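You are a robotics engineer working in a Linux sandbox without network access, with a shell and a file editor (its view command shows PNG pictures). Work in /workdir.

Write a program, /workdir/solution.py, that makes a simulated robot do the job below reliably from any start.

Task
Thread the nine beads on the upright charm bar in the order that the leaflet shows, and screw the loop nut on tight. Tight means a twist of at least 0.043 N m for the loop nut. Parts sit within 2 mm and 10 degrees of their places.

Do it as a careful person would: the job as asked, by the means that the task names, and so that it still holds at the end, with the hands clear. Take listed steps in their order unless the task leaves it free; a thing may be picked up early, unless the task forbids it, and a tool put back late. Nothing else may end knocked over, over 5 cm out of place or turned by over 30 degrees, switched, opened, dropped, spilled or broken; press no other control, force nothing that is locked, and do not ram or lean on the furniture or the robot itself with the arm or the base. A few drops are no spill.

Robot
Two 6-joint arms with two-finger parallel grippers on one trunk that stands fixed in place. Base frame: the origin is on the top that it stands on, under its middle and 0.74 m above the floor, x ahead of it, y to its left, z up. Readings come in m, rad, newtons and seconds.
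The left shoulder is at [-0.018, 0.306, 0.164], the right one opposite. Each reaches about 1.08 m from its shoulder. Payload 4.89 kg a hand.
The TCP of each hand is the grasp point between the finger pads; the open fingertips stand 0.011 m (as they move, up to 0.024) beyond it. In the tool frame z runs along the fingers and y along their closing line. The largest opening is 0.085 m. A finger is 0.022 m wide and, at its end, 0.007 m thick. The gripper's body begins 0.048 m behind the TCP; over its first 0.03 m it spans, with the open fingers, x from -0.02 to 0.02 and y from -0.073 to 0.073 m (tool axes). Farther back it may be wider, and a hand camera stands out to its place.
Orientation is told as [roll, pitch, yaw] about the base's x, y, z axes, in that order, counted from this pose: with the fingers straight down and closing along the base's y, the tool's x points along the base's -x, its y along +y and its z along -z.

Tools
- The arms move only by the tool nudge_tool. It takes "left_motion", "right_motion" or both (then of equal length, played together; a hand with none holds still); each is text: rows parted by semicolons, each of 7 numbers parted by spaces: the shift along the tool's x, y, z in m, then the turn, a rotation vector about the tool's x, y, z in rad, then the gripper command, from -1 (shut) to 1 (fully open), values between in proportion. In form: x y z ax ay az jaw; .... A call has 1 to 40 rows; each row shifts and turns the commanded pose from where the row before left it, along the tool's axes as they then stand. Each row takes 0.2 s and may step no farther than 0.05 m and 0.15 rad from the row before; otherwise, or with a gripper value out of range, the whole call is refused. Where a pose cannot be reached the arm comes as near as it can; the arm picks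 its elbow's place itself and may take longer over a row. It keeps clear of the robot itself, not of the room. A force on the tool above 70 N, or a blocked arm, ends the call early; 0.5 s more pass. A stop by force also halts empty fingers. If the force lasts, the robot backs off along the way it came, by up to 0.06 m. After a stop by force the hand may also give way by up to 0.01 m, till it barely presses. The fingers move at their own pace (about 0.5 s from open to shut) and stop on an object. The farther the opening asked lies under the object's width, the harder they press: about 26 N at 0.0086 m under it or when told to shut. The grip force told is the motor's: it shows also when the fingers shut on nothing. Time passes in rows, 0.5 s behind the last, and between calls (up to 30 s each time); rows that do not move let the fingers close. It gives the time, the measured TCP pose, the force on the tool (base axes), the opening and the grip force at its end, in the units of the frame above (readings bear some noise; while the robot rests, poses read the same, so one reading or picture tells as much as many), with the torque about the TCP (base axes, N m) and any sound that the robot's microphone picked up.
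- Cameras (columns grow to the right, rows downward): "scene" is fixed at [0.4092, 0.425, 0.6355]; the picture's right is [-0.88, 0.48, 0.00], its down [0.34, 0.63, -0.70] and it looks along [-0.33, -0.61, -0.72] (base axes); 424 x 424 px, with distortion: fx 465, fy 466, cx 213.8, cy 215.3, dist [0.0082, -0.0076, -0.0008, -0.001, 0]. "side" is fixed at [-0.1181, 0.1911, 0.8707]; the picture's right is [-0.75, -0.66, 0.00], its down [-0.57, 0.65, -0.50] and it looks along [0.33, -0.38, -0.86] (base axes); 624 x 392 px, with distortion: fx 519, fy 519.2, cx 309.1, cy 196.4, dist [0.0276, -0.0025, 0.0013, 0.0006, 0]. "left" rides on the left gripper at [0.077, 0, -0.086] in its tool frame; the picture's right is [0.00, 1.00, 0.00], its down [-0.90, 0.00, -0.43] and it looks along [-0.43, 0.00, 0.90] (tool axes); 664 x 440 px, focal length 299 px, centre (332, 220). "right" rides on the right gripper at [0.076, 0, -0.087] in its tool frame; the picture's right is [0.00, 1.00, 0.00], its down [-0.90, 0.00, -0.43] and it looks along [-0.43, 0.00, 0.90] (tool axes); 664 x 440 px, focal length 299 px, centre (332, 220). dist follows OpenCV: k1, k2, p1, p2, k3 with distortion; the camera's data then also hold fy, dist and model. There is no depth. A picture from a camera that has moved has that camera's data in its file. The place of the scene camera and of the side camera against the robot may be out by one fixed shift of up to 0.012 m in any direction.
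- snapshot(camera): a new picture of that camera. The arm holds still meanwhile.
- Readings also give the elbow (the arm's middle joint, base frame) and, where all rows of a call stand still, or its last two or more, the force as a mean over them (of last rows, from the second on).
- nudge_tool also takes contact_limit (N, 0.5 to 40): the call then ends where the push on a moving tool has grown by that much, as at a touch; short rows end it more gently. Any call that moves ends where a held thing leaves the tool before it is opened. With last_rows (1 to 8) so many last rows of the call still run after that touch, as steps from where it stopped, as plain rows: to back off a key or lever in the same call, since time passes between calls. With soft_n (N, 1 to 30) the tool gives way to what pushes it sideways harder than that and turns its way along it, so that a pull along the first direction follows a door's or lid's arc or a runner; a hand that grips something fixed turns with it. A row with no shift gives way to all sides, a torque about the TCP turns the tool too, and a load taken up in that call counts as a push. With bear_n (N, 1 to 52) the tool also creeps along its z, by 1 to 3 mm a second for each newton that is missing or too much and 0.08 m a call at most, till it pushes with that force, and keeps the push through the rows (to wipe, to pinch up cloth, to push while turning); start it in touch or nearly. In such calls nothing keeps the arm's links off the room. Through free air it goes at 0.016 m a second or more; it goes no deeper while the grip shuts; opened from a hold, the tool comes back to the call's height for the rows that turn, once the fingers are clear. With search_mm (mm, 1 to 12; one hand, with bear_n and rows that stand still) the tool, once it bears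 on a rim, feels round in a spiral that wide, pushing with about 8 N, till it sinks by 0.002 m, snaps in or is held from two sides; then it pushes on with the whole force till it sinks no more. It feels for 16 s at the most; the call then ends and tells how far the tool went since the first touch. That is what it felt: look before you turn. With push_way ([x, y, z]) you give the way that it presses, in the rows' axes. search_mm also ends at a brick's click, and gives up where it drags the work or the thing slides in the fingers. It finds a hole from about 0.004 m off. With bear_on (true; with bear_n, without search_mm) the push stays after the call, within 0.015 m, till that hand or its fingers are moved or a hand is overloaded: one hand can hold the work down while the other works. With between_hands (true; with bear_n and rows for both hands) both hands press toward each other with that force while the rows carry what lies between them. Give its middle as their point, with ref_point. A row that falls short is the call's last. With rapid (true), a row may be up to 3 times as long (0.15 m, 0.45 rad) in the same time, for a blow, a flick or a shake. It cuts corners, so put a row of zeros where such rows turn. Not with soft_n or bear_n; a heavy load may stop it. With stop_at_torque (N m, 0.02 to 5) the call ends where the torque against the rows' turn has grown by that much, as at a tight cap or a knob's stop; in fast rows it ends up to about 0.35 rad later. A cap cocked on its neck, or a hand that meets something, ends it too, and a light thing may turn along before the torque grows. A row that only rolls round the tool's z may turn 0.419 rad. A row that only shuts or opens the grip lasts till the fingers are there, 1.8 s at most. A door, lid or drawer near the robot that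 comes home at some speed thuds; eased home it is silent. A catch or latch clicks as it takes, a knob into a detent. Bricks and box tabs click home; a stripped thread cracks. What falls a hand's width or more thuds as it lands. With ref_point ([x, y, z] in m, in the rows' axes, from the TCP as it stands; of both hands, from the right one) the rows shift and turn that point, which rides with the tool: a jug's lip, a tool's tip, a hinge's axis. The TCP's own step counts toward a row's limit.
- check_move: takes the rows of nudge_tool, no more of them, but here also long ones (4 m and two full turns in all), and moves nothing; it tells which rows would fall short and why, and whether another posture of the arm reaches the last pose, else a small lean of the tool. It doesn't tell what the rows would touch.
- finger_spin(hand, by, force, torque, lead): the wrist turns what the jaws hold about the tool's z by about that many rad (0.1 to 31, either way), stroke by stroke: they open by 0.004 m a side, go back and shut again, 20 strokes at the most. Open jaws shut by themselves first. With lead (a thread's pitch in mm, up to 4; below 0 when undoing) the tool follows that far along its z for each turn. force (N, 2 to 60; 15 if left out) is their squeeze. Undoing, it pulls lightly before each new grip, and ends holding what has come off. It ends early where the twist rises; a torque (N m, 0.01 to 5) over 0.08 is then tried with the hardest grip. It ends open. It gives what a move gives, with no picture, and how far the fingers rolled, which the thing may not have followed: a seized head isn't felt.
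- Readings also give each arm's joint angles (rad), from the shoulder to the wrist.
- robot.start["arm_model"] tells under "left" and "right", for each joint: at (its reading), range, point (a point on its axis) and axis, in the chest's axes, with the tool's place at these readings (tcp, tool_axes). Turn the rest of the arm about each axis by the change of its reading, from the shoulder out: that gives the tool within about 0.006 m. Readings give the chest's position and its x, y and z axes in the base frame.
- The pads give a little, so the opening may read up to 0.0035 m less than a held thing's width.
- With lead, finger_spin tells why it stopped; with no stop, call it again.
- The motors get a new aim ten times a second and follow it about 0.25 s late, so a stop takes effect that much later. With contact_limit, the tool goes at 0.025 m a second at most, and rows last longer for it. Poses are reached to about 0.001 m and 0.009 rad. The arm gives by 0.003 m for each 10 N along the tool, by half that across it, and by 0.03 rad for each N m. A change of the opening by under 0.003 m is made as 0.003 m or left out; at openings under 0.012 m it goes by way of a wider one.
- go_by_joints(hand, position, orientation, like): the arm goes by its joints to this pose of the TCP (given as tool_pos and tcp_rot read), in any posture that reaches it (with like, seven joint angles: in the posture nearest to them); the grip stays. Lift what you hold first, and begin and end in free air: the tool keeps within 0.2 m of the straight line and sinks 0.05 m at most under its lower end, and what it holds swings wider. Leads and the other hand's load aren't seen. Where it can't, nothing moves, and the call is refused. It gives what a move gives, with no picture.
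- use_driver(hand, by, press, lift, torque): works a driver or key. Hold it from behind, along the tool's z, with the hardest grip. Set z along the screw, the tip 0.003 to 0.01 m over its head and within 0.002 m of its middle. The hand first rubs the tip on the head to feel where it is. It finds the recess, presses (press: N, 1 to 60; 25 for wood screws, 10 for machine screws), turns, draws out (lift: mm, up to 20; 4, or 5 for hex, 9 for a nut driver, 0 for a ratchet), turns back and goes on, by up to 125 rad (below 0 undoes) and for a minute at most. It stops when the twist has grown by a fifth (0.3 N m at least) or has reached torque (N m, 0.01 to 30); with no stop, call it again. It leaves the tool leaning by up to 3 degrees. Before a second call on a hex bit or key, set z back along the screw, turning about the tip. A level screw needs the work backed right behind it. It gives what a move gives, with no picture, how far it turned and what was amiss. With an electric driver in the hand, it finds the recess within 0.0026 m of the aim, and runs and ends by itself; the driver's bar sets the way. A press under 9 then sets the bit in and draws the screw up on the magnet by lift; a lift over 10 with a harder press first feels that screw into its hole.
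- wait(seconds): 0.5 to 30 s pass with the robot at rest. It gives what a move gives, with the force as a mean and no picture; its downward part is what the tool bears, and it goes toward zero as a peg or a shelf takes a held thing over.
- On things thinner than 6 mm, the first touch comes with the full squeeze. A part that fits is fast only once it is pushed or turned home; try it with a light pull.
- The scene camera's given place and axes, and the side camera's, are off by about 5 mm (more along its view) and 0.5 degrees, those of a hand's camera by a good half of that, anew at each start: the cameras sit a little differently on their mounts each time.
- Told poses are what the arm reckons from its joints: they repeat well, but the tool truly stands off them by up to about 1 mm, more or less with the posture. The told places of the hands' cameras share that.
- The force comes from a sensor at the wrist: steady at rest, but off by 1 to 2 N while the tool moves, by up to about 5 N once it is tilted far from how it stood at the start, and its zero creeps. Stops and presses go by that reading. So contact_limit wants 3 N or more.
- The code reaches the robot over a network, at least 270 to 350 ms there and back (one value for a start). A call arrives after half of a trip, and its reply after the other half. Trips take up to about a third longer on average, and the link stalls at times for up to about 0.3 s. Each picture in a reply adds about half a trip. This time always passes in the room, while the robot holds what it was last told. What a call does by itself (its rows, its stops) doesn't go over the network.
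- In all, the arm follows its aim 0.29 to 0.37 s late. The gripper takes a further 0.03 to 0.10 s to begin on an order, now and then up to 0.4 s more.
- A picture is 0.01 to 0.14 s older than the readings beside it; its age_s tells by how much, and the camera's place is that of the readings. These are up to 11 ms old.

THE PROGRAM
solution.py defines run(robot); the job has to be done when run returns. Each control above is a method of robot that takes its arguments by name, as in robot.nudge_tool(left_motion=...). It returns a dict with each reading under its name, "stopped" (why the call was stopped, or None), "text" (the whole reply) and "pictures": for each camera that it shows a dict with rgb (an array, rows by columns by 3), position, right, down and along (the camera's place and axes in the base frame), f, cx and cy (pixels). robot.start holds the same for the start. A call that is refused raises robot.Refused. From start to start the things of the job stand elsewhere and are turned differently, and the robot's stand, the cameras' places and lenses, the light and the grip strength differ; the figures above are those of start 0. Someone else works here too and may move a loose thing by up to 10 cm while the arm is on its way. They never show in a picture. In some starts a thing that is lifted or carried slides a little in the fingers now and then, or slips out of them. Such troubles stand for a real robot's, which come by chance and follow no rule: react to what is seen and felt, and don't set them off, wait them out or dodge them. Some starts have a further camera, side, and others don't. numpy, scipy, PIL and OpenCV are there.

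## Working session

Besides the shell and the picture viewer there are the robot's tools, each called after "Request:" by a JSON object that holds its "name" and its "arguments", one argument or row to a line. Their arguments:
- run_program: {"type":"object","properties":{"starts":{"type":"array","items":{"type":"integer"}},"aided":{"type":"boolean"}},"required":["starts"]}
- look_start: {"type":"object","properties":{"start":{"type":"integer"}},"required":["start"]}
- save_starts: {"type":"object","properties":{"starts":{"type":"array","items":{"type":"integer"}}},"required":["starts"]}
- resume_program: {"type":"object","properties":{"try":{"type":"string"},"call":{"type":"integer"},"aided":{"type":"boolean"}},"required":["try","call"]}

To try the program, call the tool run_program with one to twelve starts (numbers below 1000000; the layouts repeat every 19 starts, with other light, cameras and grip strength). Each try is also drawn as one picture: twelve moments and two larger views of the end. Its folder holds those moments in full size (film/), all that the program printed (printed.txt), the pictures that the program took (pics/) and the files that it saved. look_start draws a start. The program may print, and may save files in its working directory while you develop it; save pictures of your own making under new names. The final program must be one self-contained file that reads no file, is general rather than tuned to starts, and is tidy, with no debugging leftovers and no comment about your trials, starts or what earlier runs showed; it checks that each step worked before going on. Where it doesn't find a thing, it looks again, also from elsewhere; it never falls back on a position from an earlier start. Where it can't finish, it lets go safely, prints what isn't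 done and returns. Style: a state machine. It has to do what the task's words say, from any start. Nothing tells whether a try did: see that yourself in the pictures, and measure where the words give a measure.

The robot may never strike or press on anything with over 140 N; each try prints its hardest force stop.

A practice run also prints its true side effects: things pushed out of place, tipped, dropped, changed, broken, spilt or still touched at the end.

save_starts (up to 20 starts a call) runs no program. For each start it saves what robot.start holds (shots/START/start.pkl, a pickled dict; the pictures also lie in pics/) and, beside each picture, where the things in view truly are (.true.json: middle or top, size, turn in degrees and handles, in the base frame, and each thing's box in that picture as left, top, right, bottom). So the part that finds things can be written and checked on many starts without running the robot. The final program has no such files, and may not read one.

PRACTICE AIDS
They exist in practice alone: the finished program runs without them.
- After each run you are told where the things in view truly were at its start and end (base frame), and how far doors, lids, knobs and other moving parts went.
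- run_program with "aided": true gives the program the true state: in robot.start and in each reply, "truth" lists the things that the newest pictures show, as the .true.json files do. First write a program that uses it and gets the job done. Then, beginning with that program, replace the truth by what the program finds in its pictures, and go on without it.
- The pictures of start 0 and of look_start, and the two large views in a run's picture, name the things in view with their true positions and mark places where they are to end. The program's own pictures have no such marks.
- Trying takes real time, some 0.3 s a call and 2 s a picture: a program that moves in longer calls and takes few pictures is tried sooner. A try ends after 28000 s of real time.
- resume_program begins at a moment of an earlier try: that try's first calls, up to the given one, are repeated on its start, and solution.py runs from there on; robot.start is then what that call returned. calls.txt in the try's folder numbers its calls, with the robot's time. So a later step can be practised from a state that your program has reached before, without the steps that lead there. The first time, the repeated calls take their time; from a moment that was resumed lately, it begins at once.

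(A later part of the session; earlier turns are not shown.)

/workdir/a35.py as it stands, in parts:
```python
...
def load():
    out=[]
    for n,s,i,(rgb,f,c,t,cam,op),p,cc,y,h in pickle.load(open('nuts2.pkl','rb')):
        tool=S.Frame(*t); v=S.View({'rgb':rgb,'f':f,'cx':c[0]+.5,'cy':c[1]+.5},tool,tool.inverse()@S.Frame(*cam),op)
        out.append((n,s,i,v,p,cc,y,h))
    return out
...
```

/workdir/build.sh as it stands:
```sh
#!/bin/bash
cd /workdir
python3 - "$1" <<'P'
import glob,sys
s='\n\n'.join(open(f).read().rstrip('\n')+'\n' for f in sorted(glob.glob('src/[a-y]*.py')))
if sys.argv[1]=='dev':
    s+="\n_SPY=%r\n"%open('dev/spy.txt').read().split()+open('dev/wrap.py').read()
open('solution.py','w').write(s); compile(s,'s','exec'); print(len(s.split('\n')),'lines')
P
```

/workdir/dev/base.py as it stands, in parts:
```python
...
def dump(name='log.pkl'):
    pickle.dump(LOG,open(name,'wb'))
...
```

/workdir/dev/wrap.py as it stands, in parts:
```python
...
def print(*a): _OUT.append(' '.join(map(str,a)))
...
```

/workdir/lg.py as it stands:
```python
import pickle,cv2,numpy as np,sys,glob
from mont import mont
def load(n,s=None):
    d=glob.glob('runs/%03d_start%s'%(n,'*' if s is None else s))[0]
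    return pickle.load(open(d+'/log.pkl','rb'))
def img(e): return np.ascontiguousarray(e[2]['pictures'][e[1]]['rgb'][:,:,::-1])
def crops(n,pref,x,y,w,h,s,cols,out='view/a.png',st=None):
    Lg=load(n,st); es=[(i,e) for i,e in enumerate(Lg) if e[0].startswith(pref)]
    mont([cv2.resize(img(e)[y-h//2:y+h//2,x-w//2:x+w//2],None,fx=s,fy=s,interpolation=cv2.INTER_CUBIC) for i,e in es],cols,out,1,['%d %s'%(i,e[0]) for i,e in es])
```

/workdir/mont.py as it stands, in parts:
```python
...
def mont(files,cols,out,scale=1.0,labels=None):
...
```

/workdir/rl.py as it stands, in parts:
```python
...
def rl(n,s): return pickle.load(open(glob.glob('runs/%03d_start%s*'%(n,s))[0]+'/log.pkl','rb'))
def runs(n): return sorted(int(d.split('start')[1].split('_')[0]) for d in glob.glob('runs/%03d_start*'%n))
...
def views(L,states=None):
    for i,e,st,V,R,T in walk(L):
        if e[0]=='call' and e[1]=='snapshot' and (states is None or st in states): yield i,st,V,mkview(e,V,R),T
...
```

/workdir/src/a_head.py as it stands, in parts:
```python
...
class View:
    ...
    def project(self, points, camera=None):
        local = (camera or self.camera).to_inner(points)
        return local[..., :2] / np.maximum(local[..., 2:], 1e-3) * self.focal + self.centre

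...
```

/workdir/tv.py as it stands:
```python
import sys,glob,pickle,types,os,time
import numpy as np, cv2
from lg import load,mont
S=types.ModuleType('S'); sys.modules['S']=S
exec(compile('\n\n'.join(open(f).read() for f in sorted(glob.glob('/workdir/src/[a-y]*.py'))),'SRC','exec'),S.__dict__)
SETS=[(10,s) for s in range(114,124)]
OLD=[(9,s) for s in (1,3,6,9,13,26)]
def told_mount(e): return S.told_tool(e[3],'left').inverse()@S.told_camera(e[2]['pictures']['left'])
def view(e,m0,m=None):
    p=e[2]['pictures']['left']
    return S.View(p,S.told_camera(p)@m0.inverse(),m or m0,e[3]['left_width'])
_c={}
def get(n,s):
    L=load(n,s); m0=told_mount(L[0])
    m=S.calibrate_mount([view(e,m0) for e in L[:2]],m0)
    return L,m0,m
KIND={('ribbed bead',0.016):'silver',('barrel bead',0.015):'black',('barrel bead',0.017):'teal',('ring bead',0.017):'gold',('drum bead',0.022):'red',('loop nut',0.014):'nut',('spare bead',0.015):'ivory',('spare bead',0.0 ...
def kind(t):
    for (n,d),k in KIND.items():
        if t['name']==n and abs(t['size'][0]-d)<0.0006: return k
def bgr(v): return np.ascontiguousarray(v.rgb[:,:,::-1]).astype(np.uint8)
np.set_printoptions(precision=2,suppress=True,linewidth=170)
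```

View /workdir/runs/024_start544/film.png

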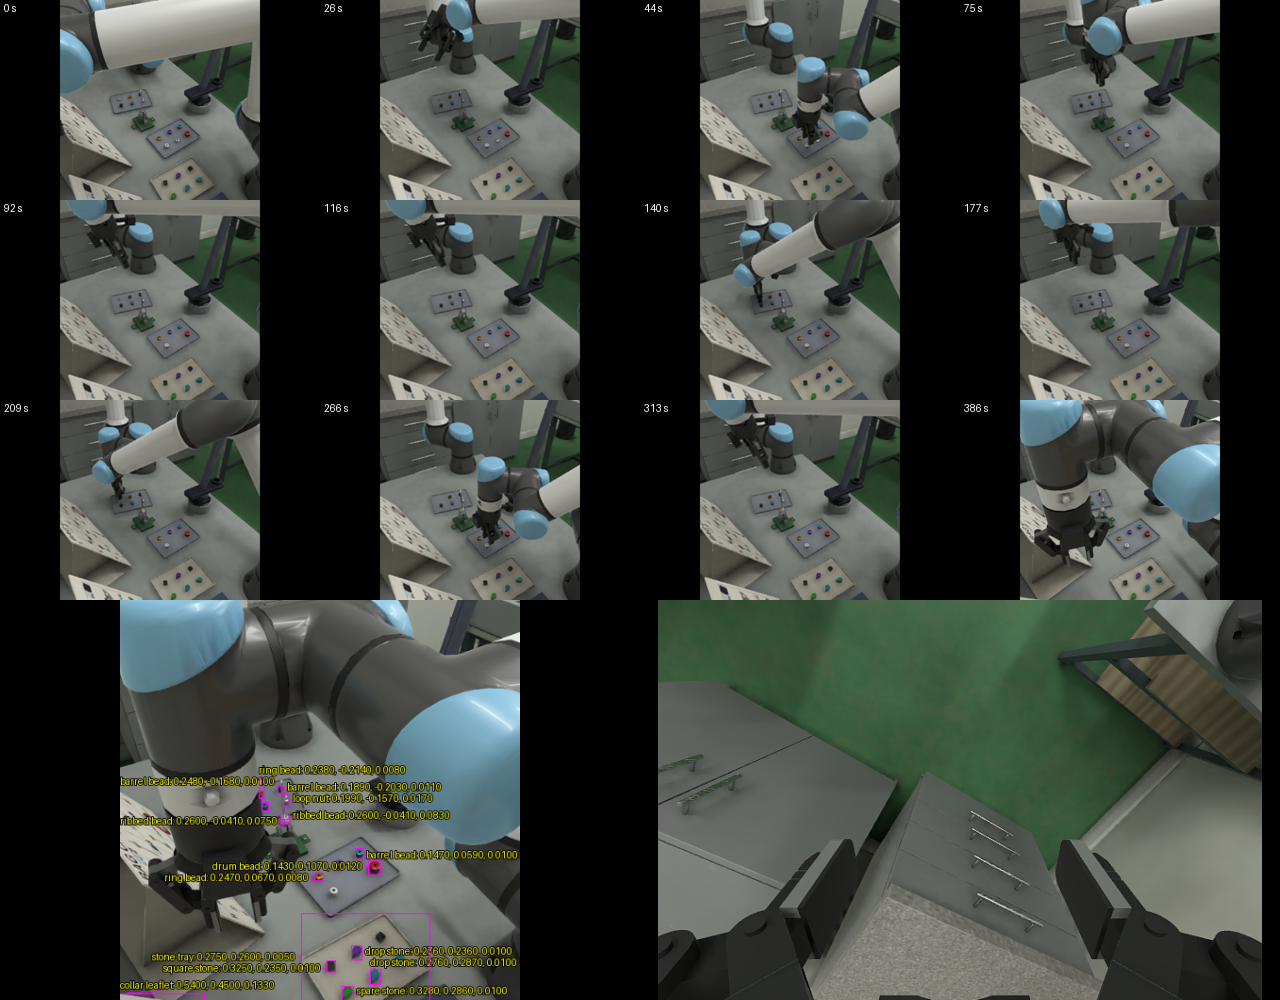

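```bash
cd /workdir; cat rl.py; cat dev/wrap.py; cat dev/spy.txt; cat mk_stack.py; cat mont.py
```

```text
"""reader of the dev logs"""
import pickle,glob,sys,cv2,numpy as np
from tv import S,kind,mont,bgr
def rl(n,s): return pickle.load(open(glob.glob('runs/%03d_start%s*'%(n,s))[0]+'/log.pkl','rb'))
def runs(n): return sorted(int(d.split('start')[1].split('_')[0]) for d in glob.glob('runs/%03d_start*'%n))
def F(x): return S.Frame(x[1],x[2])
def walk(L):
    """yields index, entry, state name, state vars, last readings, truth"""
    st=None;V={};R=None;T=None
    for i,e in enumerate(L):
        if e[0]=='state': st,V=e[1],e[3]
        if e[0]=='call':
            if 'left_tool_pos' in e[3]: R=e[3]
            T=e[3].get('truth',T)
        yield i,e,st,V,R,T
def mkview(e,V,R):
    p=dict(e[3]['pictures']['left']); p['rgb']=cv2.imdecode(p['rgb'],1)
    return S.View(p,S.told_camera(p)@F(V['told']).inverse(),F(V['mount']),R['left_width'])
def views(L,states=None):
    for i,e,st,V,R,T in walk(L):
        if e[0]=='call' and e[1]=='snapshot' and (states is None or st in states): yield i,st,V,mkview(e,V,R),T
def show(L,a=0,b=10**9,truth=None):
    n=0
    for i,e,st,V,R,T in walk(L):
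        if e[0]=='call' : n+=1
        if not a<=i<=b: continue
        if e[0]=='state': print(i,'==',e[1],e[2],(V['to_do'] or [''])[0],'place',V['place'],'grip',V['grip'] and np.round(V['grip'],2))
        elif e[0]=='drop': print(i,e)
        elif e[0]=='setback': print(i,'!!',e[1])
        elif e[0]=='fn':
            r=e[3]; print(i,'  fn',e[1],(r[1][1],round(r[2],2),round(r[3],2)) if e[1].startswith('fit_') else (r[0],r[1] and r[1][1]) if e[1]=='identify' else r[1] if isinstance(r,tuple) else r)
        elif e[1]=='snapshot': print(i,'  #%d snap'%n,[(t['centre'],t['tilt']) for t in T or [] if kind(t)==truth] if truth else '')
        elif e[1]=='check_move': print(i,'  #%d check'%n,e[3]['text'][:90].replace('\n',' '))
        else:
            r=e[3]; print(i,'  #%d'%n,e[1][:6],e[2].get('contact_limit',''),np.array(r['left_tool_pos']),r['left_tcp_rot'],r['left_width'],r['left_wrist_force'],r['stopped'] and r['stopped'][:70] or '')
np.set_printoptions(precision=4,suppress=True,linewidth=170)
if __name__=='__main__':
    L=rl(int(sys.argv[1]),sys.argv[2])
    if len(sys.argv)==3: print([(i,e[1][:40]) for i,e in enumerate(L) if e[0]=='setback'],len(L))
    else: show(L,int(sys.argv[3]),int(sys.argv[4]),sys.argv[5] if len(sys.argv)>5 else None)
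# ---- development wrapper
import pickle as _pk, time as _tm, traceback as _tb
_LOG=[]; _run=run
_pr=print; _OUT=[]
def print(*a): _OUT.append(' '.join(map(str,a)))
_KIND={('ribbed bead',0.016):'silver',('barrel bead',0.015):'black',('barrel bead',0.017):'teal',('ring bead',0.017):'gold',('drum bead',0.022):'red',('loop nut',0.014):'nut',('spare bead',0.015):'ivory',('spare bead',0.017):'purple'}
class _Proxy:
    def __init__(s,r): s._r=r; s.start=r.start; s.Refused=r.Refused
    def __getattr__(s,n):
        def f(**k):
            r=getattr(s._r,n)(**k)
            q={a:b for a,b in r.items() if a!='pictures'}
            q['pictures']={c:{a:(b if a!='rgb' else cv2.imencode('.png',np.asarray(b))[1]) for a,b in p.items()} for c,p in (r.get('pictures') or {}).items()}
            _LOG.append(('call',n,k,q)); return r
        return f
def _plain(x):
    if isinstance(x,Frame): return ('F',x.origin.copy(),x.axes.copy())
    if isinstance(x,Fit): return ('Fit',_plain(x.pose),x.score,x.hollow)
    if isinstance(x,(View,Plan)): return type(x).__name__
    if isinstance(x,(tuple,list)): return [_plain(y) for y in x]
    if isinstance(x,np.ndarray): return x.copy() if x.size<20 else None
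    return x
def _spy(name):
    g=globals()[name]
    def f(*a):
        r=g(*a); _LOG.append(('fn',name,_plain(a),_plain(r))); return r
    globals()[name]=f
for _n in _SPY: _spy(_n)
def _state(name):
    g=getattr(Job,name)
    def f(s):
        _LOG.append(('state',name,s.hand.readings.get('clock'),{k:_plain(getattr(s,k,None)) for k in ('to_do','tip','place','grip','held','stack_top','leaflet','vice','table')}|{'mount':_plain(s.hand.mount),'told':_plain(s.hand.told_mount)}))
        return g(s)
    setattr(Job,name,f)
for _s in State:
    if _s is not State.DONE: _state(_s.name.lower())
_sb=Job.setback
def _setback(s,why,then):
    _LOG.append(('setback',why,s.hand.readings.get('clock'),None)); return _sb(s,why,then)
Job.setback=_setback
def run(robot):
    try: _run(_Proxy(robot))
    finally: _pk.dump(_LOG,open('log.pkl','wb')); _pr(_OUT[-1:],sum(o.startswith('Setback') for o in _OUT),'setbacks')
calibrate_mount find_leaflet read_order find_vice find_tip identify fit_bead fit_nut fit_held_bead new_bead_shows stack_follows
from rl import *
D=[]
for n in (11,12,14):
  for s in runs(n):
    L=rl(n,s); prev=None
    for i,st,V,v,T in views(L,['find_bar','check_bead','aim']):
        if st!='find_bar' and V['to_do'][0]!='nut' and prev is not None:
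            k=V['to_do'][0]; top=V['stack_top']+S.SIZES[k][1]
            on=any(kind(t)==k and abs(t['centre'][2]+S.SIZES[k][1]/2-top)<0.004 for t in T)
            c=v.project(np.append(V['tip'][:2],top)).astype(int)-60; pk=lambda v:(v.rgb[c[1]:c[1]+120,c[0]:c[0]+120].astype(np.uint8),v.focal,v.centre-c,v.camera.origin,v.camera.axes)
            D.append((n,s,st,k,len(V['to_do']),on,np.append(V['tip'][:2],top),pk(prev),pk(v)))
            if on: prev=v
        if st=='find_bar': prev=v
pickle.dump(D,open('stack.pkl','wb')); print(len(D))
import cv2,sys,numpy as np
def mont(files,cols,out,scale=1.0,labels=None):
    ims=[cv2.imread(f) if isinstance(f,str) else f for f in files]
    ims=[cv2.resize(i,None,fx=scale,fy=scale,interpolation=cv2.INTER_AREA if scale<1 else cv2.INTER_CUBIC) for i in ims]
    h=max(i.shape[0] for i in ims); w=max(i.shape[1] for i in ims)
    rows=(len(ims)+cols-1)//cols
    M=np.zeros((rows*h,cols*w,3),np.uint8)
    for k,i in enumerate(ims):
        r,c=divmod(k,cols); M[r*h:r*h+i.shape[0],c*w:c*w+i.shape[1]]=i
        if labels: cv2.putText(M,str(labels[k]),(c*w+3,r*h+14),0,0.5,(0,255,255),1)
    cv2.imwrite(out,M)
if __name__=='__main__':
    mont(sys.argv[4:],int(sys.argv[2]),sys.argv[1],float(sys.argv[3]),[f.split('/')[-3][-6:]+'/'+f.split('/')[-1][:-4] if f.count('/')>=2 else f for f in sys.argv[4:]])
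```

```bash
cd /workdir; cat > b1.py <<'P'
import json,glob,cv2,numpy as np,sys
from tv import S,mont
d='runs/024_start544/pics/'
ims=[];labs=[]
for i in (21,23,54,63,80,106,138):
    p=json.load(open(d+'%03d_left.json'%i)); im=cv2.imread(d+'%03d_left.png'%i)
    print(i,np.round(p['position'],4),im.mean().round(1))
    ims.append(im[150:330,272:392]); labs.append(i)
mont(ims,7,'view/b1.png',2.2,labs)
print(open('tv.py').read())
P
python3 b1.py; sed -n 125,140p runs/024_start544/calls.txt;  ls runs/024_start544/pics | grep png | sed -n 30,50p | tr '\n' ' '
```

```text
21 [ 0.18 -0.04  0.31] 116.0
23 [ 0.18 -0.04  0.31] 117.1
54 [ 0.18 -0.04  0.31] 110.1
63 [ 0.18 -0.04  0.31] 119.8
80 [ 0.18 -0.04  0.31] 110.8
106 [ 0.18 -0.04  0.31] 107.2
138 [ 0.18 -0.04  0.31] 111.6
import sys,glob,pickle,types,os,time
import numpy as np, cv2
from lg import load,mont
S=types.ModuleType('S'); sys.modules['S']=S
exec(compile('\n\n'.join(open(f).read() for f in sorted(glob.glob('/workdir/src/[a-y]*.py'))),'SRC','exec'),S.__dict__)
SETS=[(10,s) for s in range(114,124)]
OLD=[(9,s) for s in (1,3,6,9,13,26)]
def told_mount(e): return S.told_tool(e[3],'left').inverse()@S.told_camera(e[2]['pictures']['left'])
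def view(e,m0,m=None):
    p=e[2]['pictures']['left']
    return S.View(p,S.told_camera(p)@m0.inverse(),m or m0,e[3]['left_width'])
_c={}
def get(n,s):
    L=load(n,s); m0=told_mount(L[0])
    m=S.calibrate_mount([view(e,m0) for e in L[:2]],m0)
    return L,m0,m
KIND={('ribbed bead',0.016):'silver',('barrel bead',0.015):'black',('barrel bead',0.017):'teal',('ring bead',0.017):'gold',('drum bead',0.022):'red',('loop nut',0.014):'nut',('spare bead',0.015):'ivory',('spare bead',0.017):'purple'}
def kind(t):
    for (n,d),k in KIND.items():
        if t['name']==n and abs(t['size'][0]-d)<0.0006: return k
def bgr(v): return np.ascontiguousarray(v.rgb[:,:,::-1]).astype(np.uint8)
np.set_printoptions(precision=2,suppress=True,linewidth=170)

125 223.2 s snapshot
126 224.1 s check_move
127 225.3 s nudge_tool
128 229.7 s nudge_tool
129 230.9 s nudge_tool
130 231.2 s snapshot
131 232.8 s nudge_tool
132 236.2 s nudge_tool
133 236.5 s snapshot
134 237.8 s nudge_tool
135 241.7 s nudge_tool
136 244.9 s nudge_tool
137 246.1 s nudge_tool
138 247.5 s nudge_tool
139 249.5 s nudge_tool
140 249.8 s snapshot
106_left.png 111_left.png 120_left.png 123_left.png 133_left.png 138_left.png 142_left.png 150_left.png 154_left.png 159_left.png 163_left.png 171_left.png 173_left.png 175_left.png 177_left.png 179_left.png 183_left.png 185_left.png 188_left.png 190_left.png 194_left.png 
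```

View /workdir/view/b1.png

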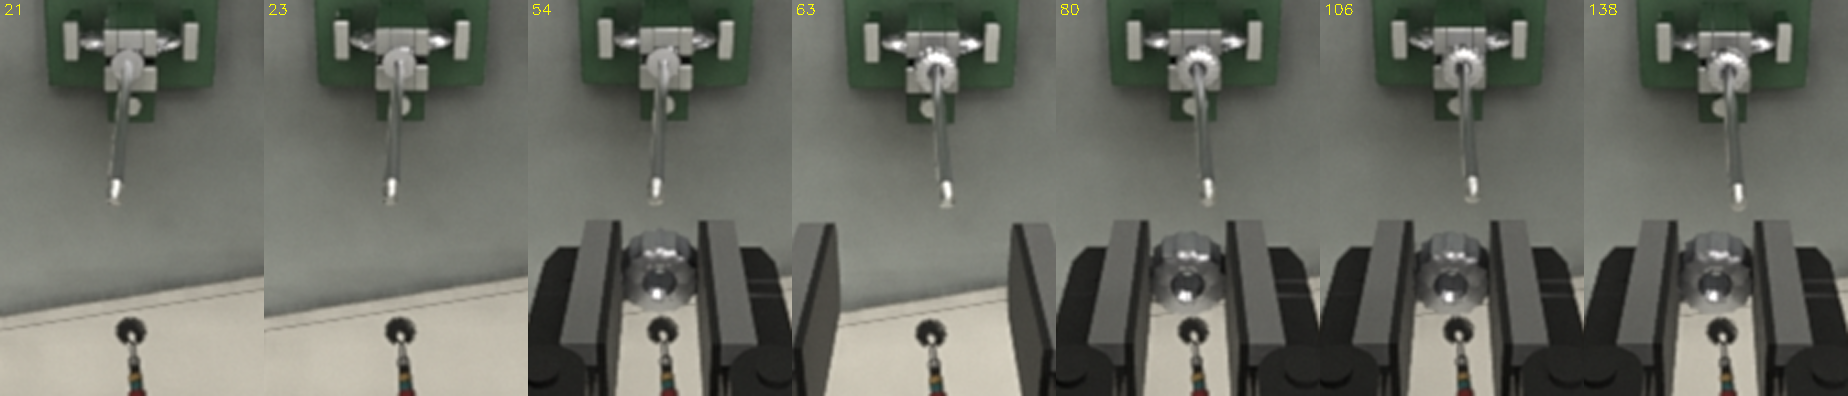

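```bash
cd /workdir; ./build.sh dev
```

```text
1159 lines
```

Request:
{"name": "run_program", "arguments": {
  "starts": [544,551,542,545],
  "aided": true
}}

```text
start 544: the program ran to its end; ended at 519 s after 286 calls; force stops 0; side effects: none; picture: runs/025_start544/film.png
truly, at the start (base frame, m): ribbed bead middle [0.193, 0.111, 0.008], turned -86.0 degrees; barrel bead middle [0.189, -0.203, 0.011], turned -103.0 degrees; ring bead middle [0.247, 0.067, 0.008], turned -86.0 degrees; barrel bead middle [0.248, -0.168, 0.01], turned -103.0 degrees; drum bead middle [0.143, 0.107, 0.012], turned -86.0 degrees; barrel bead middle [0.147, 0.059, 0.01], turned -86.0 degrees; ring bead middle [0.238, -0.214, 0.008], turned -103.0 degrees; barrel bead middle [0.297, -0.178, 0.011], turned -103.0 degrees; ribbed bead middle [0.286, -0.225, 0.008], turned -103.0 degrees; loop nut middle [0.199, -0.157, 0.017], turned -78.0 degrees; charm leaflet middle [0.522, -0.063, 0.133], turned -79.0 degrees; square stone middle [0.325, 0.235, 0.01], turned -117.0 degrees; charm bar middle [0.26, -0.042, 0.094], turned -90.0 degrees; spare stone middle [0.328, 0.286, 0.01], turned -70.0 degrees; collar leaflet middle [0.509, 0.445, 0.133], turned -90.0 degrees; spare bead middle [0.243, 0.115, 0.011], turned -86.0 degrees
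truly, at the end (base frame, m): ribbed bead middle [0.26, -0.041, 0.075], turned -101.0 degrees; barrel bead middle [0.189, -0.204, 0.011], turned -103.0 degrees; ring bead middle [0.247, 0.067, 0.008], turned -86.0 degrees; barrel bead middle [0.249, -0.168, 0.01], turned -103.0 degrees; drum bead middle [0.143, 0.107, 0.012], turned -86.0 degrees; barrel bead middle [0.147, 0.059, 0.01], turned -86.0 degrees; ring bead middle [0.238, -0.215, 0.008], turned -103.0 degrees; barrel bead middle [0.297, -0.179, 0.011], turned -103.0 degrees; ribbed bead middle [0.26, -0.041, 0.083], turned 14.0 degrees; loop nut middle [0.2, -0.157, 0.017], turned -78.0 degrees; spare bead middle [0.197, 0.063, 0.01], turned -86.0 degrees; bead tray middle [0.195, 0.087, 0.005], turned -86.0 degrees; spare bead middle [0.243, 0.115, 0.011], turned -86.0 degrees; charm bar middle [0.26, -0.042, 0.094], turned -90.0 degrees; square stone middle [0.225, 0.235, 0.01], turned -81.0 degrees; drop stone middle [0.276, 0.236, 0.01], turned -66.0 degrees
['Not done: silver, black, gold, teal, red, teal, gold, black, silver, nut'] 21 setbacks

start 551: the program ran to its end; ended at 602 s after 283 calls; force stops 0; side effects: none; picture: runs/025_start551/film.png
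truly, at the start (base frame, m): ribbed bead middle [0.235, 0.038, 0.008], turned -92.0 degrees; barrel bead middle [0.122, -0.305, 0.011], turned -89.0 degrees; ring bead middle [0.283, -0.012, 0.008], turned -92.0 degrees; barrel bead middle [0.171, -0.256, 0.01], turned -89.0 degrees; drum bead middle [0.185, 0.04, 0.012], turned -92.0 degrees; barrel bead middle [0.183, -0.008, 0.01], turned -92.0 degrees; ring bead middle [0.172, -0.304, 0.008], turned -89.0 degrees; barrel bead middle [0.221, -0.255, 0.011], turned -89.0 degrees; ribbed bead middle [0.222, -0.303, 0.008], turned -89.0 degrees; loop nut middle [0.121, -0.257, 0.017], turned -64.0 degrees; charm leaflet middle [0.488, -0.128, 0.133], turned -91.0 degrees; charm bar middle [0.26, -0.142, 0.094], turned -90.0 degrees; spare bead middle [0.285, 0.036, 0.011], turned -92.0 degrees; square stone middle [0.325, 0.135, 0.01], turned -117.0 degrees; spare bead middle [0.233, -0.01, 0.01], turned -92.0 degrees; bead tray middle [0.234, 0.014, 0.005], turned -92.0 degrees
truly, at the end (base frame, m): ribbed bead middle [0.26, -0.142, 0.075], turned -96.0 degrees; barrel bead middle [0.26, -0.143, 0.154], turned 59.0 degrees; ring bead middle [0.26, -0.142, 0.096], turned -90.0 degrees; barrel bead middle [0.26, -0.143, 0.133], turned -88.0 degrees; drum bead middle [0.26, -0.143, 0.119], turned -70.0 degrees; barrel bead middle [0.26, -0.143, 0.106], turned -104.0 degrees; ring bead middle [0.26, -0.143, 0.143], turned -88.0 degrees; barrel bead middle [0.26, -0.142, 0.085], turned -77.0 degrees; ribbed bead middle [0.26, -0.144, 0.164], turned -56.0 degrees; loop nut middle [0.26, -0.144, 0.183], turned -90.0 degrees; charm bar middle [0.26, -0.142, 0.094], turned -89.0 degrees; charm leaflet middle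 [0.488, -0.128, 0.133], turned -91.0 degrees; spare bead middle [0.233, -0.01, 0.01], turned -92.0 degrees; bead tray middle [0.234, 0.014, 0.005], turned -92.0 degrees; bead tray middle [0.171, -0.28, 0.005], turned -89.0 degrees; spare bead middle [0.285, 0.036, 0.011], turned -92.0 degrees
['Done.'] 1 setbacks

start 542: the program ran to its end; ended at 609 s after 252 calls; force stops 0; side effects: none; picture: runs/025_start542/film.png
truly, at the start (base frame, m): ribbed bead middle [0.332, 0.075, 0.008], turned -82.0 degrees; barrel bead middle [0.224, -0.296, 0.011], turned -87.0 degrees; ring bead middle [0.388, 0.035, 0.008], turned -82.0 degrees; barrel bead middle [0.271, -0.245, 0.01], turned -87.0 degrees; drum bead middle [0.282, 0.068, 0.012], turned -82.0 degrees; barrel bead middle [0.289, 0.021, 0.01], turned -82.0 degrees; ring bead middle [0.274, -0.293, 0.008], turned -87.0 degrees; barrel bead middle [0.321, -0.242, 0.011], turned -87.0 degrees; ribbed bead middle [0.324, -0.29, 0.008], turned -87.0 degrees; loop nut middle [0.221, -0.248, 0.017], turned -62.0 degrees; charm leaflet middle [0.567, -0.135, 0.133], turned -85.0 degrees; spare bead middle [0.381, 0.083, 0.011], turned -82.0 degrees; square stone middle [0.375, 0.185, 0.01], turned -117.0 degrees; spare bead middle [0.338, 0.028, 0.01], turned -82.0 degrees; bead tray middle [0.335, 0.052, 0.005], turned -82.0 degrees; charm bar middle [0.31, -0.092, 0.094], turned -90.0 degrees
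truly, at the end (base frame, m): ribbed bead middle [0.31, -0.092, 0.075], turned -98.0 degrees; barrel bead middle [0.31, -0.094, 0.154], turned -37.0 degrees; ring bead middle [0.31, -0.094, 0.143], turned -123.0 degrees; barrel bead middle [0.31, -0.092, 0.106], turned -92.0 degrees; drum bead middle [0.31, -0.093, 0.119], turned -84.0 degrees; barrel bead middle [0.31, -0.093, 0.133], turned -80.0 degrees; ring bead middle [0.31, -0.092, 0.096], turned -98.0 degrees; barrel bead middle [0.31, -0.092, 0.085], turned -36.0 degrees; ribbed bead middle [0.31, -0.094, 0.164], turned -55.0 degrees; loop nut middle [0.31, -0.094, 0.183], turned -87.0 degrees; charm bar middle [0.31, -0.092, 0.094], turned -88.0 degrees; spare bead middle [0.338, 0.028, 0.01], turned -82.0 degrees; bead tray middle [0.335, 0.052, 0.005], turned -82.0 degrees; charm leaflet middle [0.567, -0.135, 0.133], turned -85.0 degrees; spare bead middle [0.381, 0.083, 0.011], turned -82.0 degrees; bead tray middle [0.273, -0.269, 0.005], turned -87.0 degrees
['Done.'] 1 setbacks

start 545: the program ran to its end; ended at 597 s after 255 calls; force stops 0; side effects: none; picture: runs/025_start545/film.png
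truly, at the start (base frame, m): ribbed bead middle [0.198, 0.027, 0.008], turned -95.0 degrees; barrel bead middle [0.218, -0.329, 0.011], turned -101.0 degrees; ring bead middle [0.244, -0.026, 0.008], turned -95.0 degrees; barrel bead middle [0.276, -0.292, 0.01], turned -101.0 degrees; drum bead middle [0.148, 0.031, 0.012], turned -95.0 degrees; barrel bead middle [0.144, -0.017, 0.01], turned -95.0 degrees; ring bead middle [0.267, -0.339, 0.008], turned -101.0 degrees; barrel bead middle [0.325, -0.301, 0.011], turned -101.0 degrees; ribbed bead middle [0.316, -0.348, 0.008], turned -101.0 degrees; loop nut middle [0.227, -0.282, 0.017], turned -76.0 degrees; charm leaflet middle [0.562, -0.246, 0.133], turned -101.0 degrees; charm bar middle [0.31, -0.142, 0.094], turned -90.0 degrees; square stone middle [0.375, 0.135, 0.01], turned -117.0 degrees; drop stone middle [0.326, 0.136, 0.01], turned -66.0 degrees; spare stone middle [0.378, 0.186, 0.01], turned -70.0 degrees; spare bead middle [0.248, 0.022, 0.011], turned -95.0 degrees
truly, at the end (base frame, m): ribbed bead middle [0.31, -0.141, 0.075], turned -99.0 degrees; barrel bead middle [0.31, -0.142, 0.154], turned -57.0 degrees; ring bead middle [0.31, -0.141, 0.096], turned -101.0 degrees; barrel bead middle [0.309, -0.141, 0.106], turned -103.0 degrees; drum bead middle [0.31, -0.141, 0.12], turned -100.0 degrees; barrel bead middle [0.31, -0.142, 0.133], turned -79.0 degrees; ring bead middle [0.309, -0.142, 0.143], turned -103.0 degrees; barrel bead middle [0.31, -0.141, 0.085], turned -35.0 degrees; ribbed bead middle [0.31, -0.142, 0.164], turned -107.0 degrees; loop nut middle [0.31, -0.142, 0.183], turned -96.0 degrees; charm bar middle [0.31, -0.141, 0.094], turned -89.0 degrees; spare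 bead middle [0.194, -0.021, 0.01], turned -95.0 degrees; spare bead middle [0.248, 0.022, 0.011], turned -95.0 degrees; charm leaflet middle [0.562, -0.246, 0.133], turned -101.0 degrees; bead tray middle [0.271, -0.315, 0.005], turned -101.0 degrees; bead tray middle [0.196, 0.003, 0.005], turned -95.0 degrees
['Done.'] 2 setbacks
```

```bash
cd /workdir; cp final_v4.py solution.py; python3 rl.py 25 544; python3 rl.py 25 544 0 130 silver | cut -c1-200
```

```text
[(38, 'that is ivory, not silver'), (71, "the silver bead isn't on the bar"), (82, 'that is nut, not silver'), (108, "the bead didn't go over the bar's tip"), (142, "the bead didn't go over the bar's tip"), (176, "the bead didn't go over the bar's tip"), (210, "the bead didn't go over the bar's tip"), (244, "the bead didn't go over the bar's tip"), (279, "the bead didn't go over the bar's tip"), (314, "the bead didn't go over the bar's tip"), (349, "the bead didn't go over the bar's tip"), (390, "the silver bead isn't on the bar"), (394, 'no silver part in view'), (398, 'no silver part in view'), (409, 'that is nothing of the kit, not silver'), (418, "the silver part isn't where it was seen"), (422, 'no silver part in view'), (433, 'that is ivory, not silver'), (444, 'that is nut, not silver'), (453, "the silver part isn't where it was seen"), (461, "the silver part isn't where it was seen")] 466
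0 == park 0.0 the beads place None grip None
1   #1 nudge_  [0.5528 0.0949 0.2963] [0.0, 0.0, 0.0] 0.0853 [0.0, -0.1, -0.1] 
2   #2 nudge_  [ 0.3103 -0.0803  0.3799] [0.002, -0.002, 0.0] 0.0853 [-0.2, -0.2, 0.2] 
3 == calibrate 11.4 the beads place None grip None
4   #3 nudge_  [ 0.3101 -0.0804  0.3003] [-0.003, 0.305, -0.002] 0.0853 [0.5, 0.5, 0.7] 
5   #4 snap [([0.193, 0.111, 0.008], 0), ([0.286, -0.225, 0.008], 0)]
6   #5 nudge_  [0.3094 0.0306 0.2998] [0.002, 0.298, 0.002] 0.0853 [0.0, -0.2, 0.4] 
7   #6 snap [([0.193, 0.111, 0.008], 0), ([0.286, -0.225, 0.008], 0)]
8   #7 nudge_  [ 0.31   -0.1906  0.3001] [0.004, 0.298, 0.002] 0.0853 [0.9, 0.0, 0.8] 
9   #8 snap [([0.193, 0.111, 0.008], 0), ([0.286, -0.225, 0.008], 0)]
10   fn calibrate_mount [ 0.0766  0.0001 -0.0868]
11 == read_leaflet 19.2 the beads place None grip None
12   #9 nudge_  [ 0.321  -0.1296  0.3398] [-0.007, -0.694, 0.0] 0.0853 [-0.9, 0.2, 0.6] 
13   #10 snap [([0.193, 0.111, 0.008], 0), ([0.286, -0.225, 0.008], 0)]
14   fn find_leaflet [ 0.423 -0.08   0.19 ]
15   fn read_order ['silver', 'black', 'gold', 'teal', 'red', 'teal', 'gold', 'black', 'silver']
16   #11 nudge_  [ 0.3388 -0.0958  0.3202] [-0.004, -0.778, 0.194] 0.0853 [-1.1, -0.3, 0.3] 
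17   #12 snap [([0.193, 0.111, 0.008], 0), ([0.286, -0.225, 0.008], 0)]
18   fn find_leaflet [ 0.423 -0.08   0.19 ]
19   fn read_order ['silver', 'black', 'gold', 'teal', 'red', 'teal', 'gold', 'black', 'silver']
20 == find_bar 26.4 silver place None grip None
21   fn find_vice [ 0.2595 -0.0385  0.    ]
22   #13 nudge_  [ 0.2589 -0.0386  0.2254] [0.004, 0.0, 0.002] 0.0853 [-0.1, 0.7, 0.2] 
23   #14 snap [([0.193, 0.111, 0.008], 0), ([0.286, -0.225, 0.008], 0)]
24   fn find_tip [ 0.2596 -0.0427  0.175 ]
25   #15 nudge_  [ 0.2601 -0.0428  0.2252] [-0.003, 0.005, 0.002] 0.0853 [0.0, 0.3, 0.3] 
26   #16 snap [([0.193, 0.111, 0.008], 0), ([0.286, -0.225, 0.008], 0)]
27   fn find_tip [ 0.2591 -0.0426  0.175 ]
28 == survey 32.5 silver place None grip None
29   #17 nudge_  [ 0.3095 -0.08    0.3002] [0.002, 0.295, 0.002] 0.0853 [0.7, 0.4, 0.5] 
30   #18 snap [([0.193, 0.111, 0.008], 0), ([0.286, -0.225, 0.008], 0)]
31 == approach 35.7 silver place [0.2412 0.1192] grip None
32   #19 check every row is in reach
33   #20 nudge_  [0.2416 0.1196 0.0699] [-0.002, 0.002, 0.0] 0.0292 [0.4, -0.5, 0.6] 
34   #21 snap [([0.193, 0.111, 0.008], 0), ([0.286, -0.225, 0.008], 0)]
35   fn fit_bead (array([0.2449, 0.1148, 0.008 ]), np.float64(1.9), np.float32(0.82))
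36   fn fit_bead (array([0.2421, 0.1152, 0.0105]), np.float64(1.75), np.float32(0.81))
37   fn identify ('ivory', array([0.2421, 0.1152, 0.0105]))
38 !! that is ivory, not silver
39 == survey 40.4 silver place [0.2412 0.1192] grip [0. 0. 0.]
40   #22 nudge_  [ 0.3089 -0.0814  0.2992] [0.004, 0.299, -0.002] 0.0853 [0.8, 0.3, 0.6] 
41   #23 snap [([0.193, 0.111, 0.008], 0), ([0.286, -0.225, 0.008], 0)]
42 == approach 44.4 silver place [0.191  0.1104] grip [0. 0. 0.]
43   #24 check every row is in reach
44   #25 nudge_  [0.1907 0.1106 0.0703] [-0.003, 0.003, 0.26] 0.0292 [0.6, 0.2, 1.1] 
45   #26 snap [([0.193, 0.111, 0.008], 0), ([0.286, -0.225, 0.008], 0)]
46   fn fit_bead (array([0.192 , 0.1111, 0.008 ]), np.float64(1.95), np.float32(1.03))
47   fn identify ('silver', array([0.192 , 0.1111, 0.008 ]))
48   #27 check every row is in reach
49 == grasp 49.0 silver place [0.192  0.1111] grip [0.26 0.   0.  ]
50   #28 nudge_  [0.1922 0.1106 0.0574] [0.0, -0.004, 0.26] 0.0292 [0.2, 0.0, 0.7] 
51   #29 nudge_ 3.0 [0.1924 0.1103 0.0276] [0.005, 0.002, 0.269] 0.0292 [0.2, 0.1, 1.2] stopped in row 18 (left hand): the force on the tool changed by as muc
52   #30 nudge_  [0.1914 0.1116 0.0297] [-0.007, 0.002, 0.26] 0.0292 [0.0, 0.0, 0.9] 
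53   #31 snap [([0.193, 0.111, 0.008], 0), ([0.286, -0.225, 0.008], 0)]
54   fn fit_bead (array([0.192 , 0.1111, 0.0086]), np.float64(2.06), np.float32(0.95))
55   #32 nudge_  [0.1914 0.1115 0.0296] [-0.005, 0.001, 0.26] 0.0155 [-0.3, 0.0, 1.0] 
56 == aim 58.9 silver place [0.192  0.1111] grip [0.26 0.   0.  ]
57   #33 nudge_  [ 0.2596 -0.0429  0.2246] [-0.002, -0.001, 0.002] 0.0155 [0.0, 0.7, 0.5] 
58   #34 snap [([0.261, -0.043, 0.203], 0), ([0.286, -0.225, 0.008], 0)]
59   fn find_tip [ 0.2592 -0.0425  0.175 ]
60   fn fit_held_bead (array([ 0.2601, -0.0426,  0.2036]), np.float64(1.49), 0.0)
61 == thread_bead 62.0 silver place [0.192  0.1111] grip [0.26 0.   0.  ]
62   #35 nudge_  [ 0.2586 -0.0423  0.2156] [-0.002, -0.002, -0.007] 0.0155 [0.2, 0.6, 1.0] 
63   #36 nudge_ 3.0 [ 0.2589 -0.0424  0.189 ] [-0.006, 0.002, -0.002] 0.0155 [0.2, -0.1, 0.6] 
64   #37 nudge_ 4.0 [ 0.2585 -0.0424  0.1348] [-0.006, 0.002, -0.002] 0.0155 [0.3, 0.3, 1.2] 
65   #38 nudge_  [ 0.2585 -0.0424  0.1349] [-0.006, 0.002, -0.002] 0.0155 [0.3, 0.3, 1.3] 
66   #39 nudge_  [ 0.2585 -0.0424  0.1349] [-0.006, 0.002, -0.002] 0.034 [0.3, 0.1, 1.3] 
67 == check_bead 73.4 silver place [0.192  0.1111] grip [0.26 0.   0.  ]
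68   #40 nudge_  [ 0.2587 -0.0426  0.225 ] [0.001, 0.002, -0.001] 0.034 [0.2, 0.3, -0.3] 
69   #41 snap [([0.26, -0.039, 0.075], 1), ([0.286, -0.225, 0.008], 0)]
70   fn new_bead_shows False
71 !! the silver bead isn't on the bar
72 == survey 75.4 silver place [0.192  0.1111] grip [0.26 0.   0.  ]
73   #42 nudge_  [ 0.3101 -0.0799  0.3002] [0.002, 0.296, 0.003] 0.0848 [0.5, 0.2, 0.3] 
74   #43 snap [([0.26, -0.039, 0.075], 1), ([0.286, -0.225, 0.008], 0)]
75 == approach 78.3 silver place [ 0.1966 -0.1555] grip [0.26 0.   0.  ]
76   #44 check every row is in reach
77   #45 nudge_  [ 0.1965 -0.1559  0.0703] [0.002, 0.002, 0.002] 0.0292 [0.3, 0.5, 1.2] 
78   #46 snap [([0.26, -0.039, 0.075], 1), ([0.286, -0.225, 0.008], 0)]
79   fn fit_bead (array([ 0.2024, -0.1562,  0.008 ]), np.float64(1.3), np.float32(0.07))
80   fn fit_nut (array([ 0.2024, -0.1557,  0.017 ]), np.float64(1.25), 0.0)
81   fn identify ('nut', array([ 0.1994, -0.1557,  0.017 ]))
82 !! that is nut, not silver
83 == survey 82.7 silver place [ 0.1966 -0.1555] grip [0. 0. 0.]
84   #47 nudge_  [ 0.31   -0.0795  0.3002] [-0.002, 0.298, 0.0] 0.0853 [0.3, 0.2, 0.7] 
85   #48 snap [([0.26, -0.039, 0.075], 1), ([0.286, -0.225, 0.008], 0)]
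86 == approach 86.4 silver place [ 0.2849 -0.2199] grip [0. 0. 0.]
87   #49 check every row is in reach
88   #50 nudge_  [ 0.2841 -0.2203  0.0699] [0.0, 0.0, -1.044] 0.0296 [0.8, -0.5, 1.0] 
89   #51 snap [([0.26, -0.039, 0.075], 1), ([0.286, -0.225, 0.008], 0)]
90   fn fit_bead (array([ 0.2855, -0.2244,  0.008 ]), np.float64(1.81), np.float32(0.98))
91   fn identify ('silver', array([ 0.2855, -0.2244,  0.008 ]))
92   #52 check every row is in reach
93 == grasp 91.5 silver place [ 0.2855 -0.2244] grip [-1.05  0.    0.  ]
94   #53 nudge_  [ 0.2854 -0.2245  0.0574] [0.0, 0.0, -1.052] 0.0296 [0.4, 0.0, 1.2] 
95   #54 nudge_ 3.0 [ 0.2852 -0.2246  0.0276] [0.0, 0.0, -1.052] 0.0296 [0.1, 0.5, 1.6] stopped in row 18 (left hand): the force on the tool changed by as muc
96   #55 nudge_  [ 0.2851 -0.2243  0.0297] [0.0, 0.0, -1.044] 0.0296 [-0.1, 0.6, 0.7] 
97   #56 snap [([0.26, -0.039, 0.075], 1), ([0.286, -0.225, 0.008], 0)]
98   fn fit_bead (array([ 0.2859, -0.2248,  0.0086]), np.float64(2.1), np.float32(0.8))
99   #57 nudge_  [ 0.2851 -0.2244  0.0298] [0.0, 0.0, -1.044] 0.016 [0.0, 0.3, 0.5] 
100 == aim 101.4 silver place [ 0.2855 -0.2244] grip [-1.05  0.    0.  ]
101   #58 nudge_  [ 0.2601 -0.0419  0.224 ] [-0.004, 0.0, -0.002] 0.016 [-0.1, -0.6, 0.6] 
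102   #59 snap [([0.26, -0.039, 0.075], 1), ([0.262, -0.042, 0.203], 0)]
103   fn find_tip None
104   fn fit_held_bead (array([ 0.2607, -0.0415,  0.2026]), np.float64(1.38), 0.0)
105 == thread_bead 105.2 silver place [ 0.2855 -0.2244] grip [-1.05  0.    0.  ]
106   #60 nudge_  [ 0.2589 -0.0426  0.2154] [0.007, 0.002, 0.005] 0.016 [0.7, 0.1, 0.3] 
107   #61 nudge_ 3.0 [ 0.2585 -0.0427  0.2007] [0.0, 0.0, 0.005] 0.016 [0.1, 0.3, 1.1] stopped in row 11 (left hand): the force on the tool changed by as muc
108 !! the bead didn't go over the bar's tip
109 == put_down 109.9 silver place [ 0.2855 -0.2244] grip [-1.05  0.    0.  ]
110   #62 nudge_  [ 0.3098 -0.0798  0.3   ] [0.004, 0.3, -0.002] 0.016 [0.5, 0.4, 0.1] 
111   #63 snap [([0.26, -0.039, 0.075], 1), ([0.305, -0.08, 0.279], 17)]
112   #64 check every row is in reach
113   #65 nudge_  [ 0.2851 -0.226   0.0417] [-0.005, -0.002, 0.005] 0.016 [0.2, -0.3, 0.3] 
114   #66 nudge_ 3.0 [ 0.2852 -0.2256  0.0296] [-0.005, -0.002, 0.005] 0.016 [0.2, -0.5, 0.9] stopped in row 9 (left hand): the force on the tool changed by as much
115   #67 nudge_  [ 0.2852 -0.2256  0.0295] [-0.005, -0.002, 0.005] 0.0296 [0.1, -0.6, 0.5] 
116   #68 nudge_  [ 0.2856 -0.2261  0.2255] [-0.007, -0.002, 0.005] 0.0296 [0.8, -0.2, 0.5] 
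117 == survey 122.0 silver place [ 0.2855 -0.2244] grip [-1.05  0.    0.  ]
118   #69 nudge_  [ 0.31   -0.0803  0.2998] [0.003, 0.302, 0.0] 0.0853 [0.6, -0.4, 0.0] 
119   #70 snap [([0.26, -0.039, 0.075], 1), ([0.287, -0.226, 0.008], 0)]
120 == approach 124.8 silver place [ 0.2847 -0.22  ] grip [-1.05  0.    0.  ]
121   #71 check every row is in reach
122   #72 nudge_  [ 0.2848 -0.2192  0.071 ] [-0.002, 0.005, -1.046] 0.0288 [0.5, 0.2, 0.5] 
123   #73 snap [([0.26, -0.039, 0.075], 1), ([0.287, -0.226, 0.008], 0)]
124   fn fit_bead (array([ 0.2858, -0.2248,  0.008 ]), np.float64(1.8), np.float32(1.02))
125   fn identify ('silver', array([ 0.2858, -0.2248,  0.008 ]))
126   #74 check every row is in reach
127 == grasp 129.9 silver place [ 0.2858 -0.2248] grip [-1.05  0.    0.  ]
128   #75 nudge_  [ 0.2864 -0.225   0.0565] [0.004, -0.002, -1.045] 0.0288 [0.8, 0.0, 1.2] 
129   #76 nudge_ 3.0 [ 0.2864 -0.225   0.0276] [0.0, 0.002, -1.051] 0.0292 [0.5, 0.0, 1.1] stopped in row 17 (left hand): the force on the tool changed by as muc
130   #77 nudge_  [ 0.2854 -0.2241  0.0296] [-0.002, 0.002, -1.051] 0.0288 [0.4, -0.2, -0.3] 
```

```bash
cd /workdir; for n in 11 12 13 14 15 16 17 18 19 20 25; do echo -n "$n: "; ls runs/0${n}_*/log.pkl 2>/dev/null | wc -l; done
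cat > mk_bar.py <<'P'
from rl import *
from multiprocessing import Pool
def one(a):
    n,s=a; L=rl(n,s); D=[]
    for i,st,V,v,T in views(L,['find_bar','check_bead','aim']):
        tip=V['tip']
        if tip is None or st=='find_bar':
            j=i+1
            while L[j][0]!='fn' or L[j][1]!='find_tip': j+=1
            tip=L[j][3]
            if tip is None: continue
        c=np.clip(v.project(np.append(tip[:2],0.12)).astype(int)-80,0,None)
        on=[(kind(t),t['centre'],t['tilt']) for t in T or [] if kind(t) and np.linalg.norm(np.array(t['centre'][:2])-tip[:2])<0.012 and 0.06<t['centre'][2]<0.18]
        bar=[(t['centre'],t.get('tilt')) for t in T or [] if t['name']=='charm bar']
        D.append(dict(n=n,s=s,i=i,st=st,todo=list(V['to_do']),tip=tip,top=V['stack_top'],vice=V['vice'],on=on,bar=bar,truth=bool(T),
            pk=(v.rgb[c[1]:c[1]+160,c[0]:c[0]+160].astype(np.uint8),v.focal,v.centre-c,v.camera.origin,v.camera.axes)))
    return D
A=[(n,s) for n in (11,12,14,15,17,19,20,25) for s in runs(n) if glob.glob('runs/%03d_start%d/log.pkl'%(n,s))]
with Pool(4) as p: R=p.map(one,A)
pickle.dump(R,open('bar.pkl','wb')); print(len(R),sum(map(len,R)),sum(r[0]['truth'] for r in R))
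P
nproc; time python3 mk_bar.py
```

```text
11: 3
12: 8
13: 5
14: 12
15: 6
16: 1
17: 4
18: 6
19: 6
20: 4
25: 4
2Traceback (most recent call last):
  File "/workdir/mk_bar.py", line 20, in <module>
    pickle.dump(R,open('bar.pkl','wb')); print(len(R),sum(map(len,R)),sum(r[0]['truth'] for r in R))
                                                                      ~~~^^^^^^^^^^^^^^^^^^^^^^^^^^
  File "/workdir/mk_bar.py", line 20, in <genexpr>
    pickle.dump(R,open('bar.pkl','wb')); print(len(R),sum(map(len,R)),sum(r[0]['truth'] for r in R))
                                                                          ~^^^
IndexError: list index out of range

real	0m8.236s
user	0m12.831s
sys	0m1.380s
```

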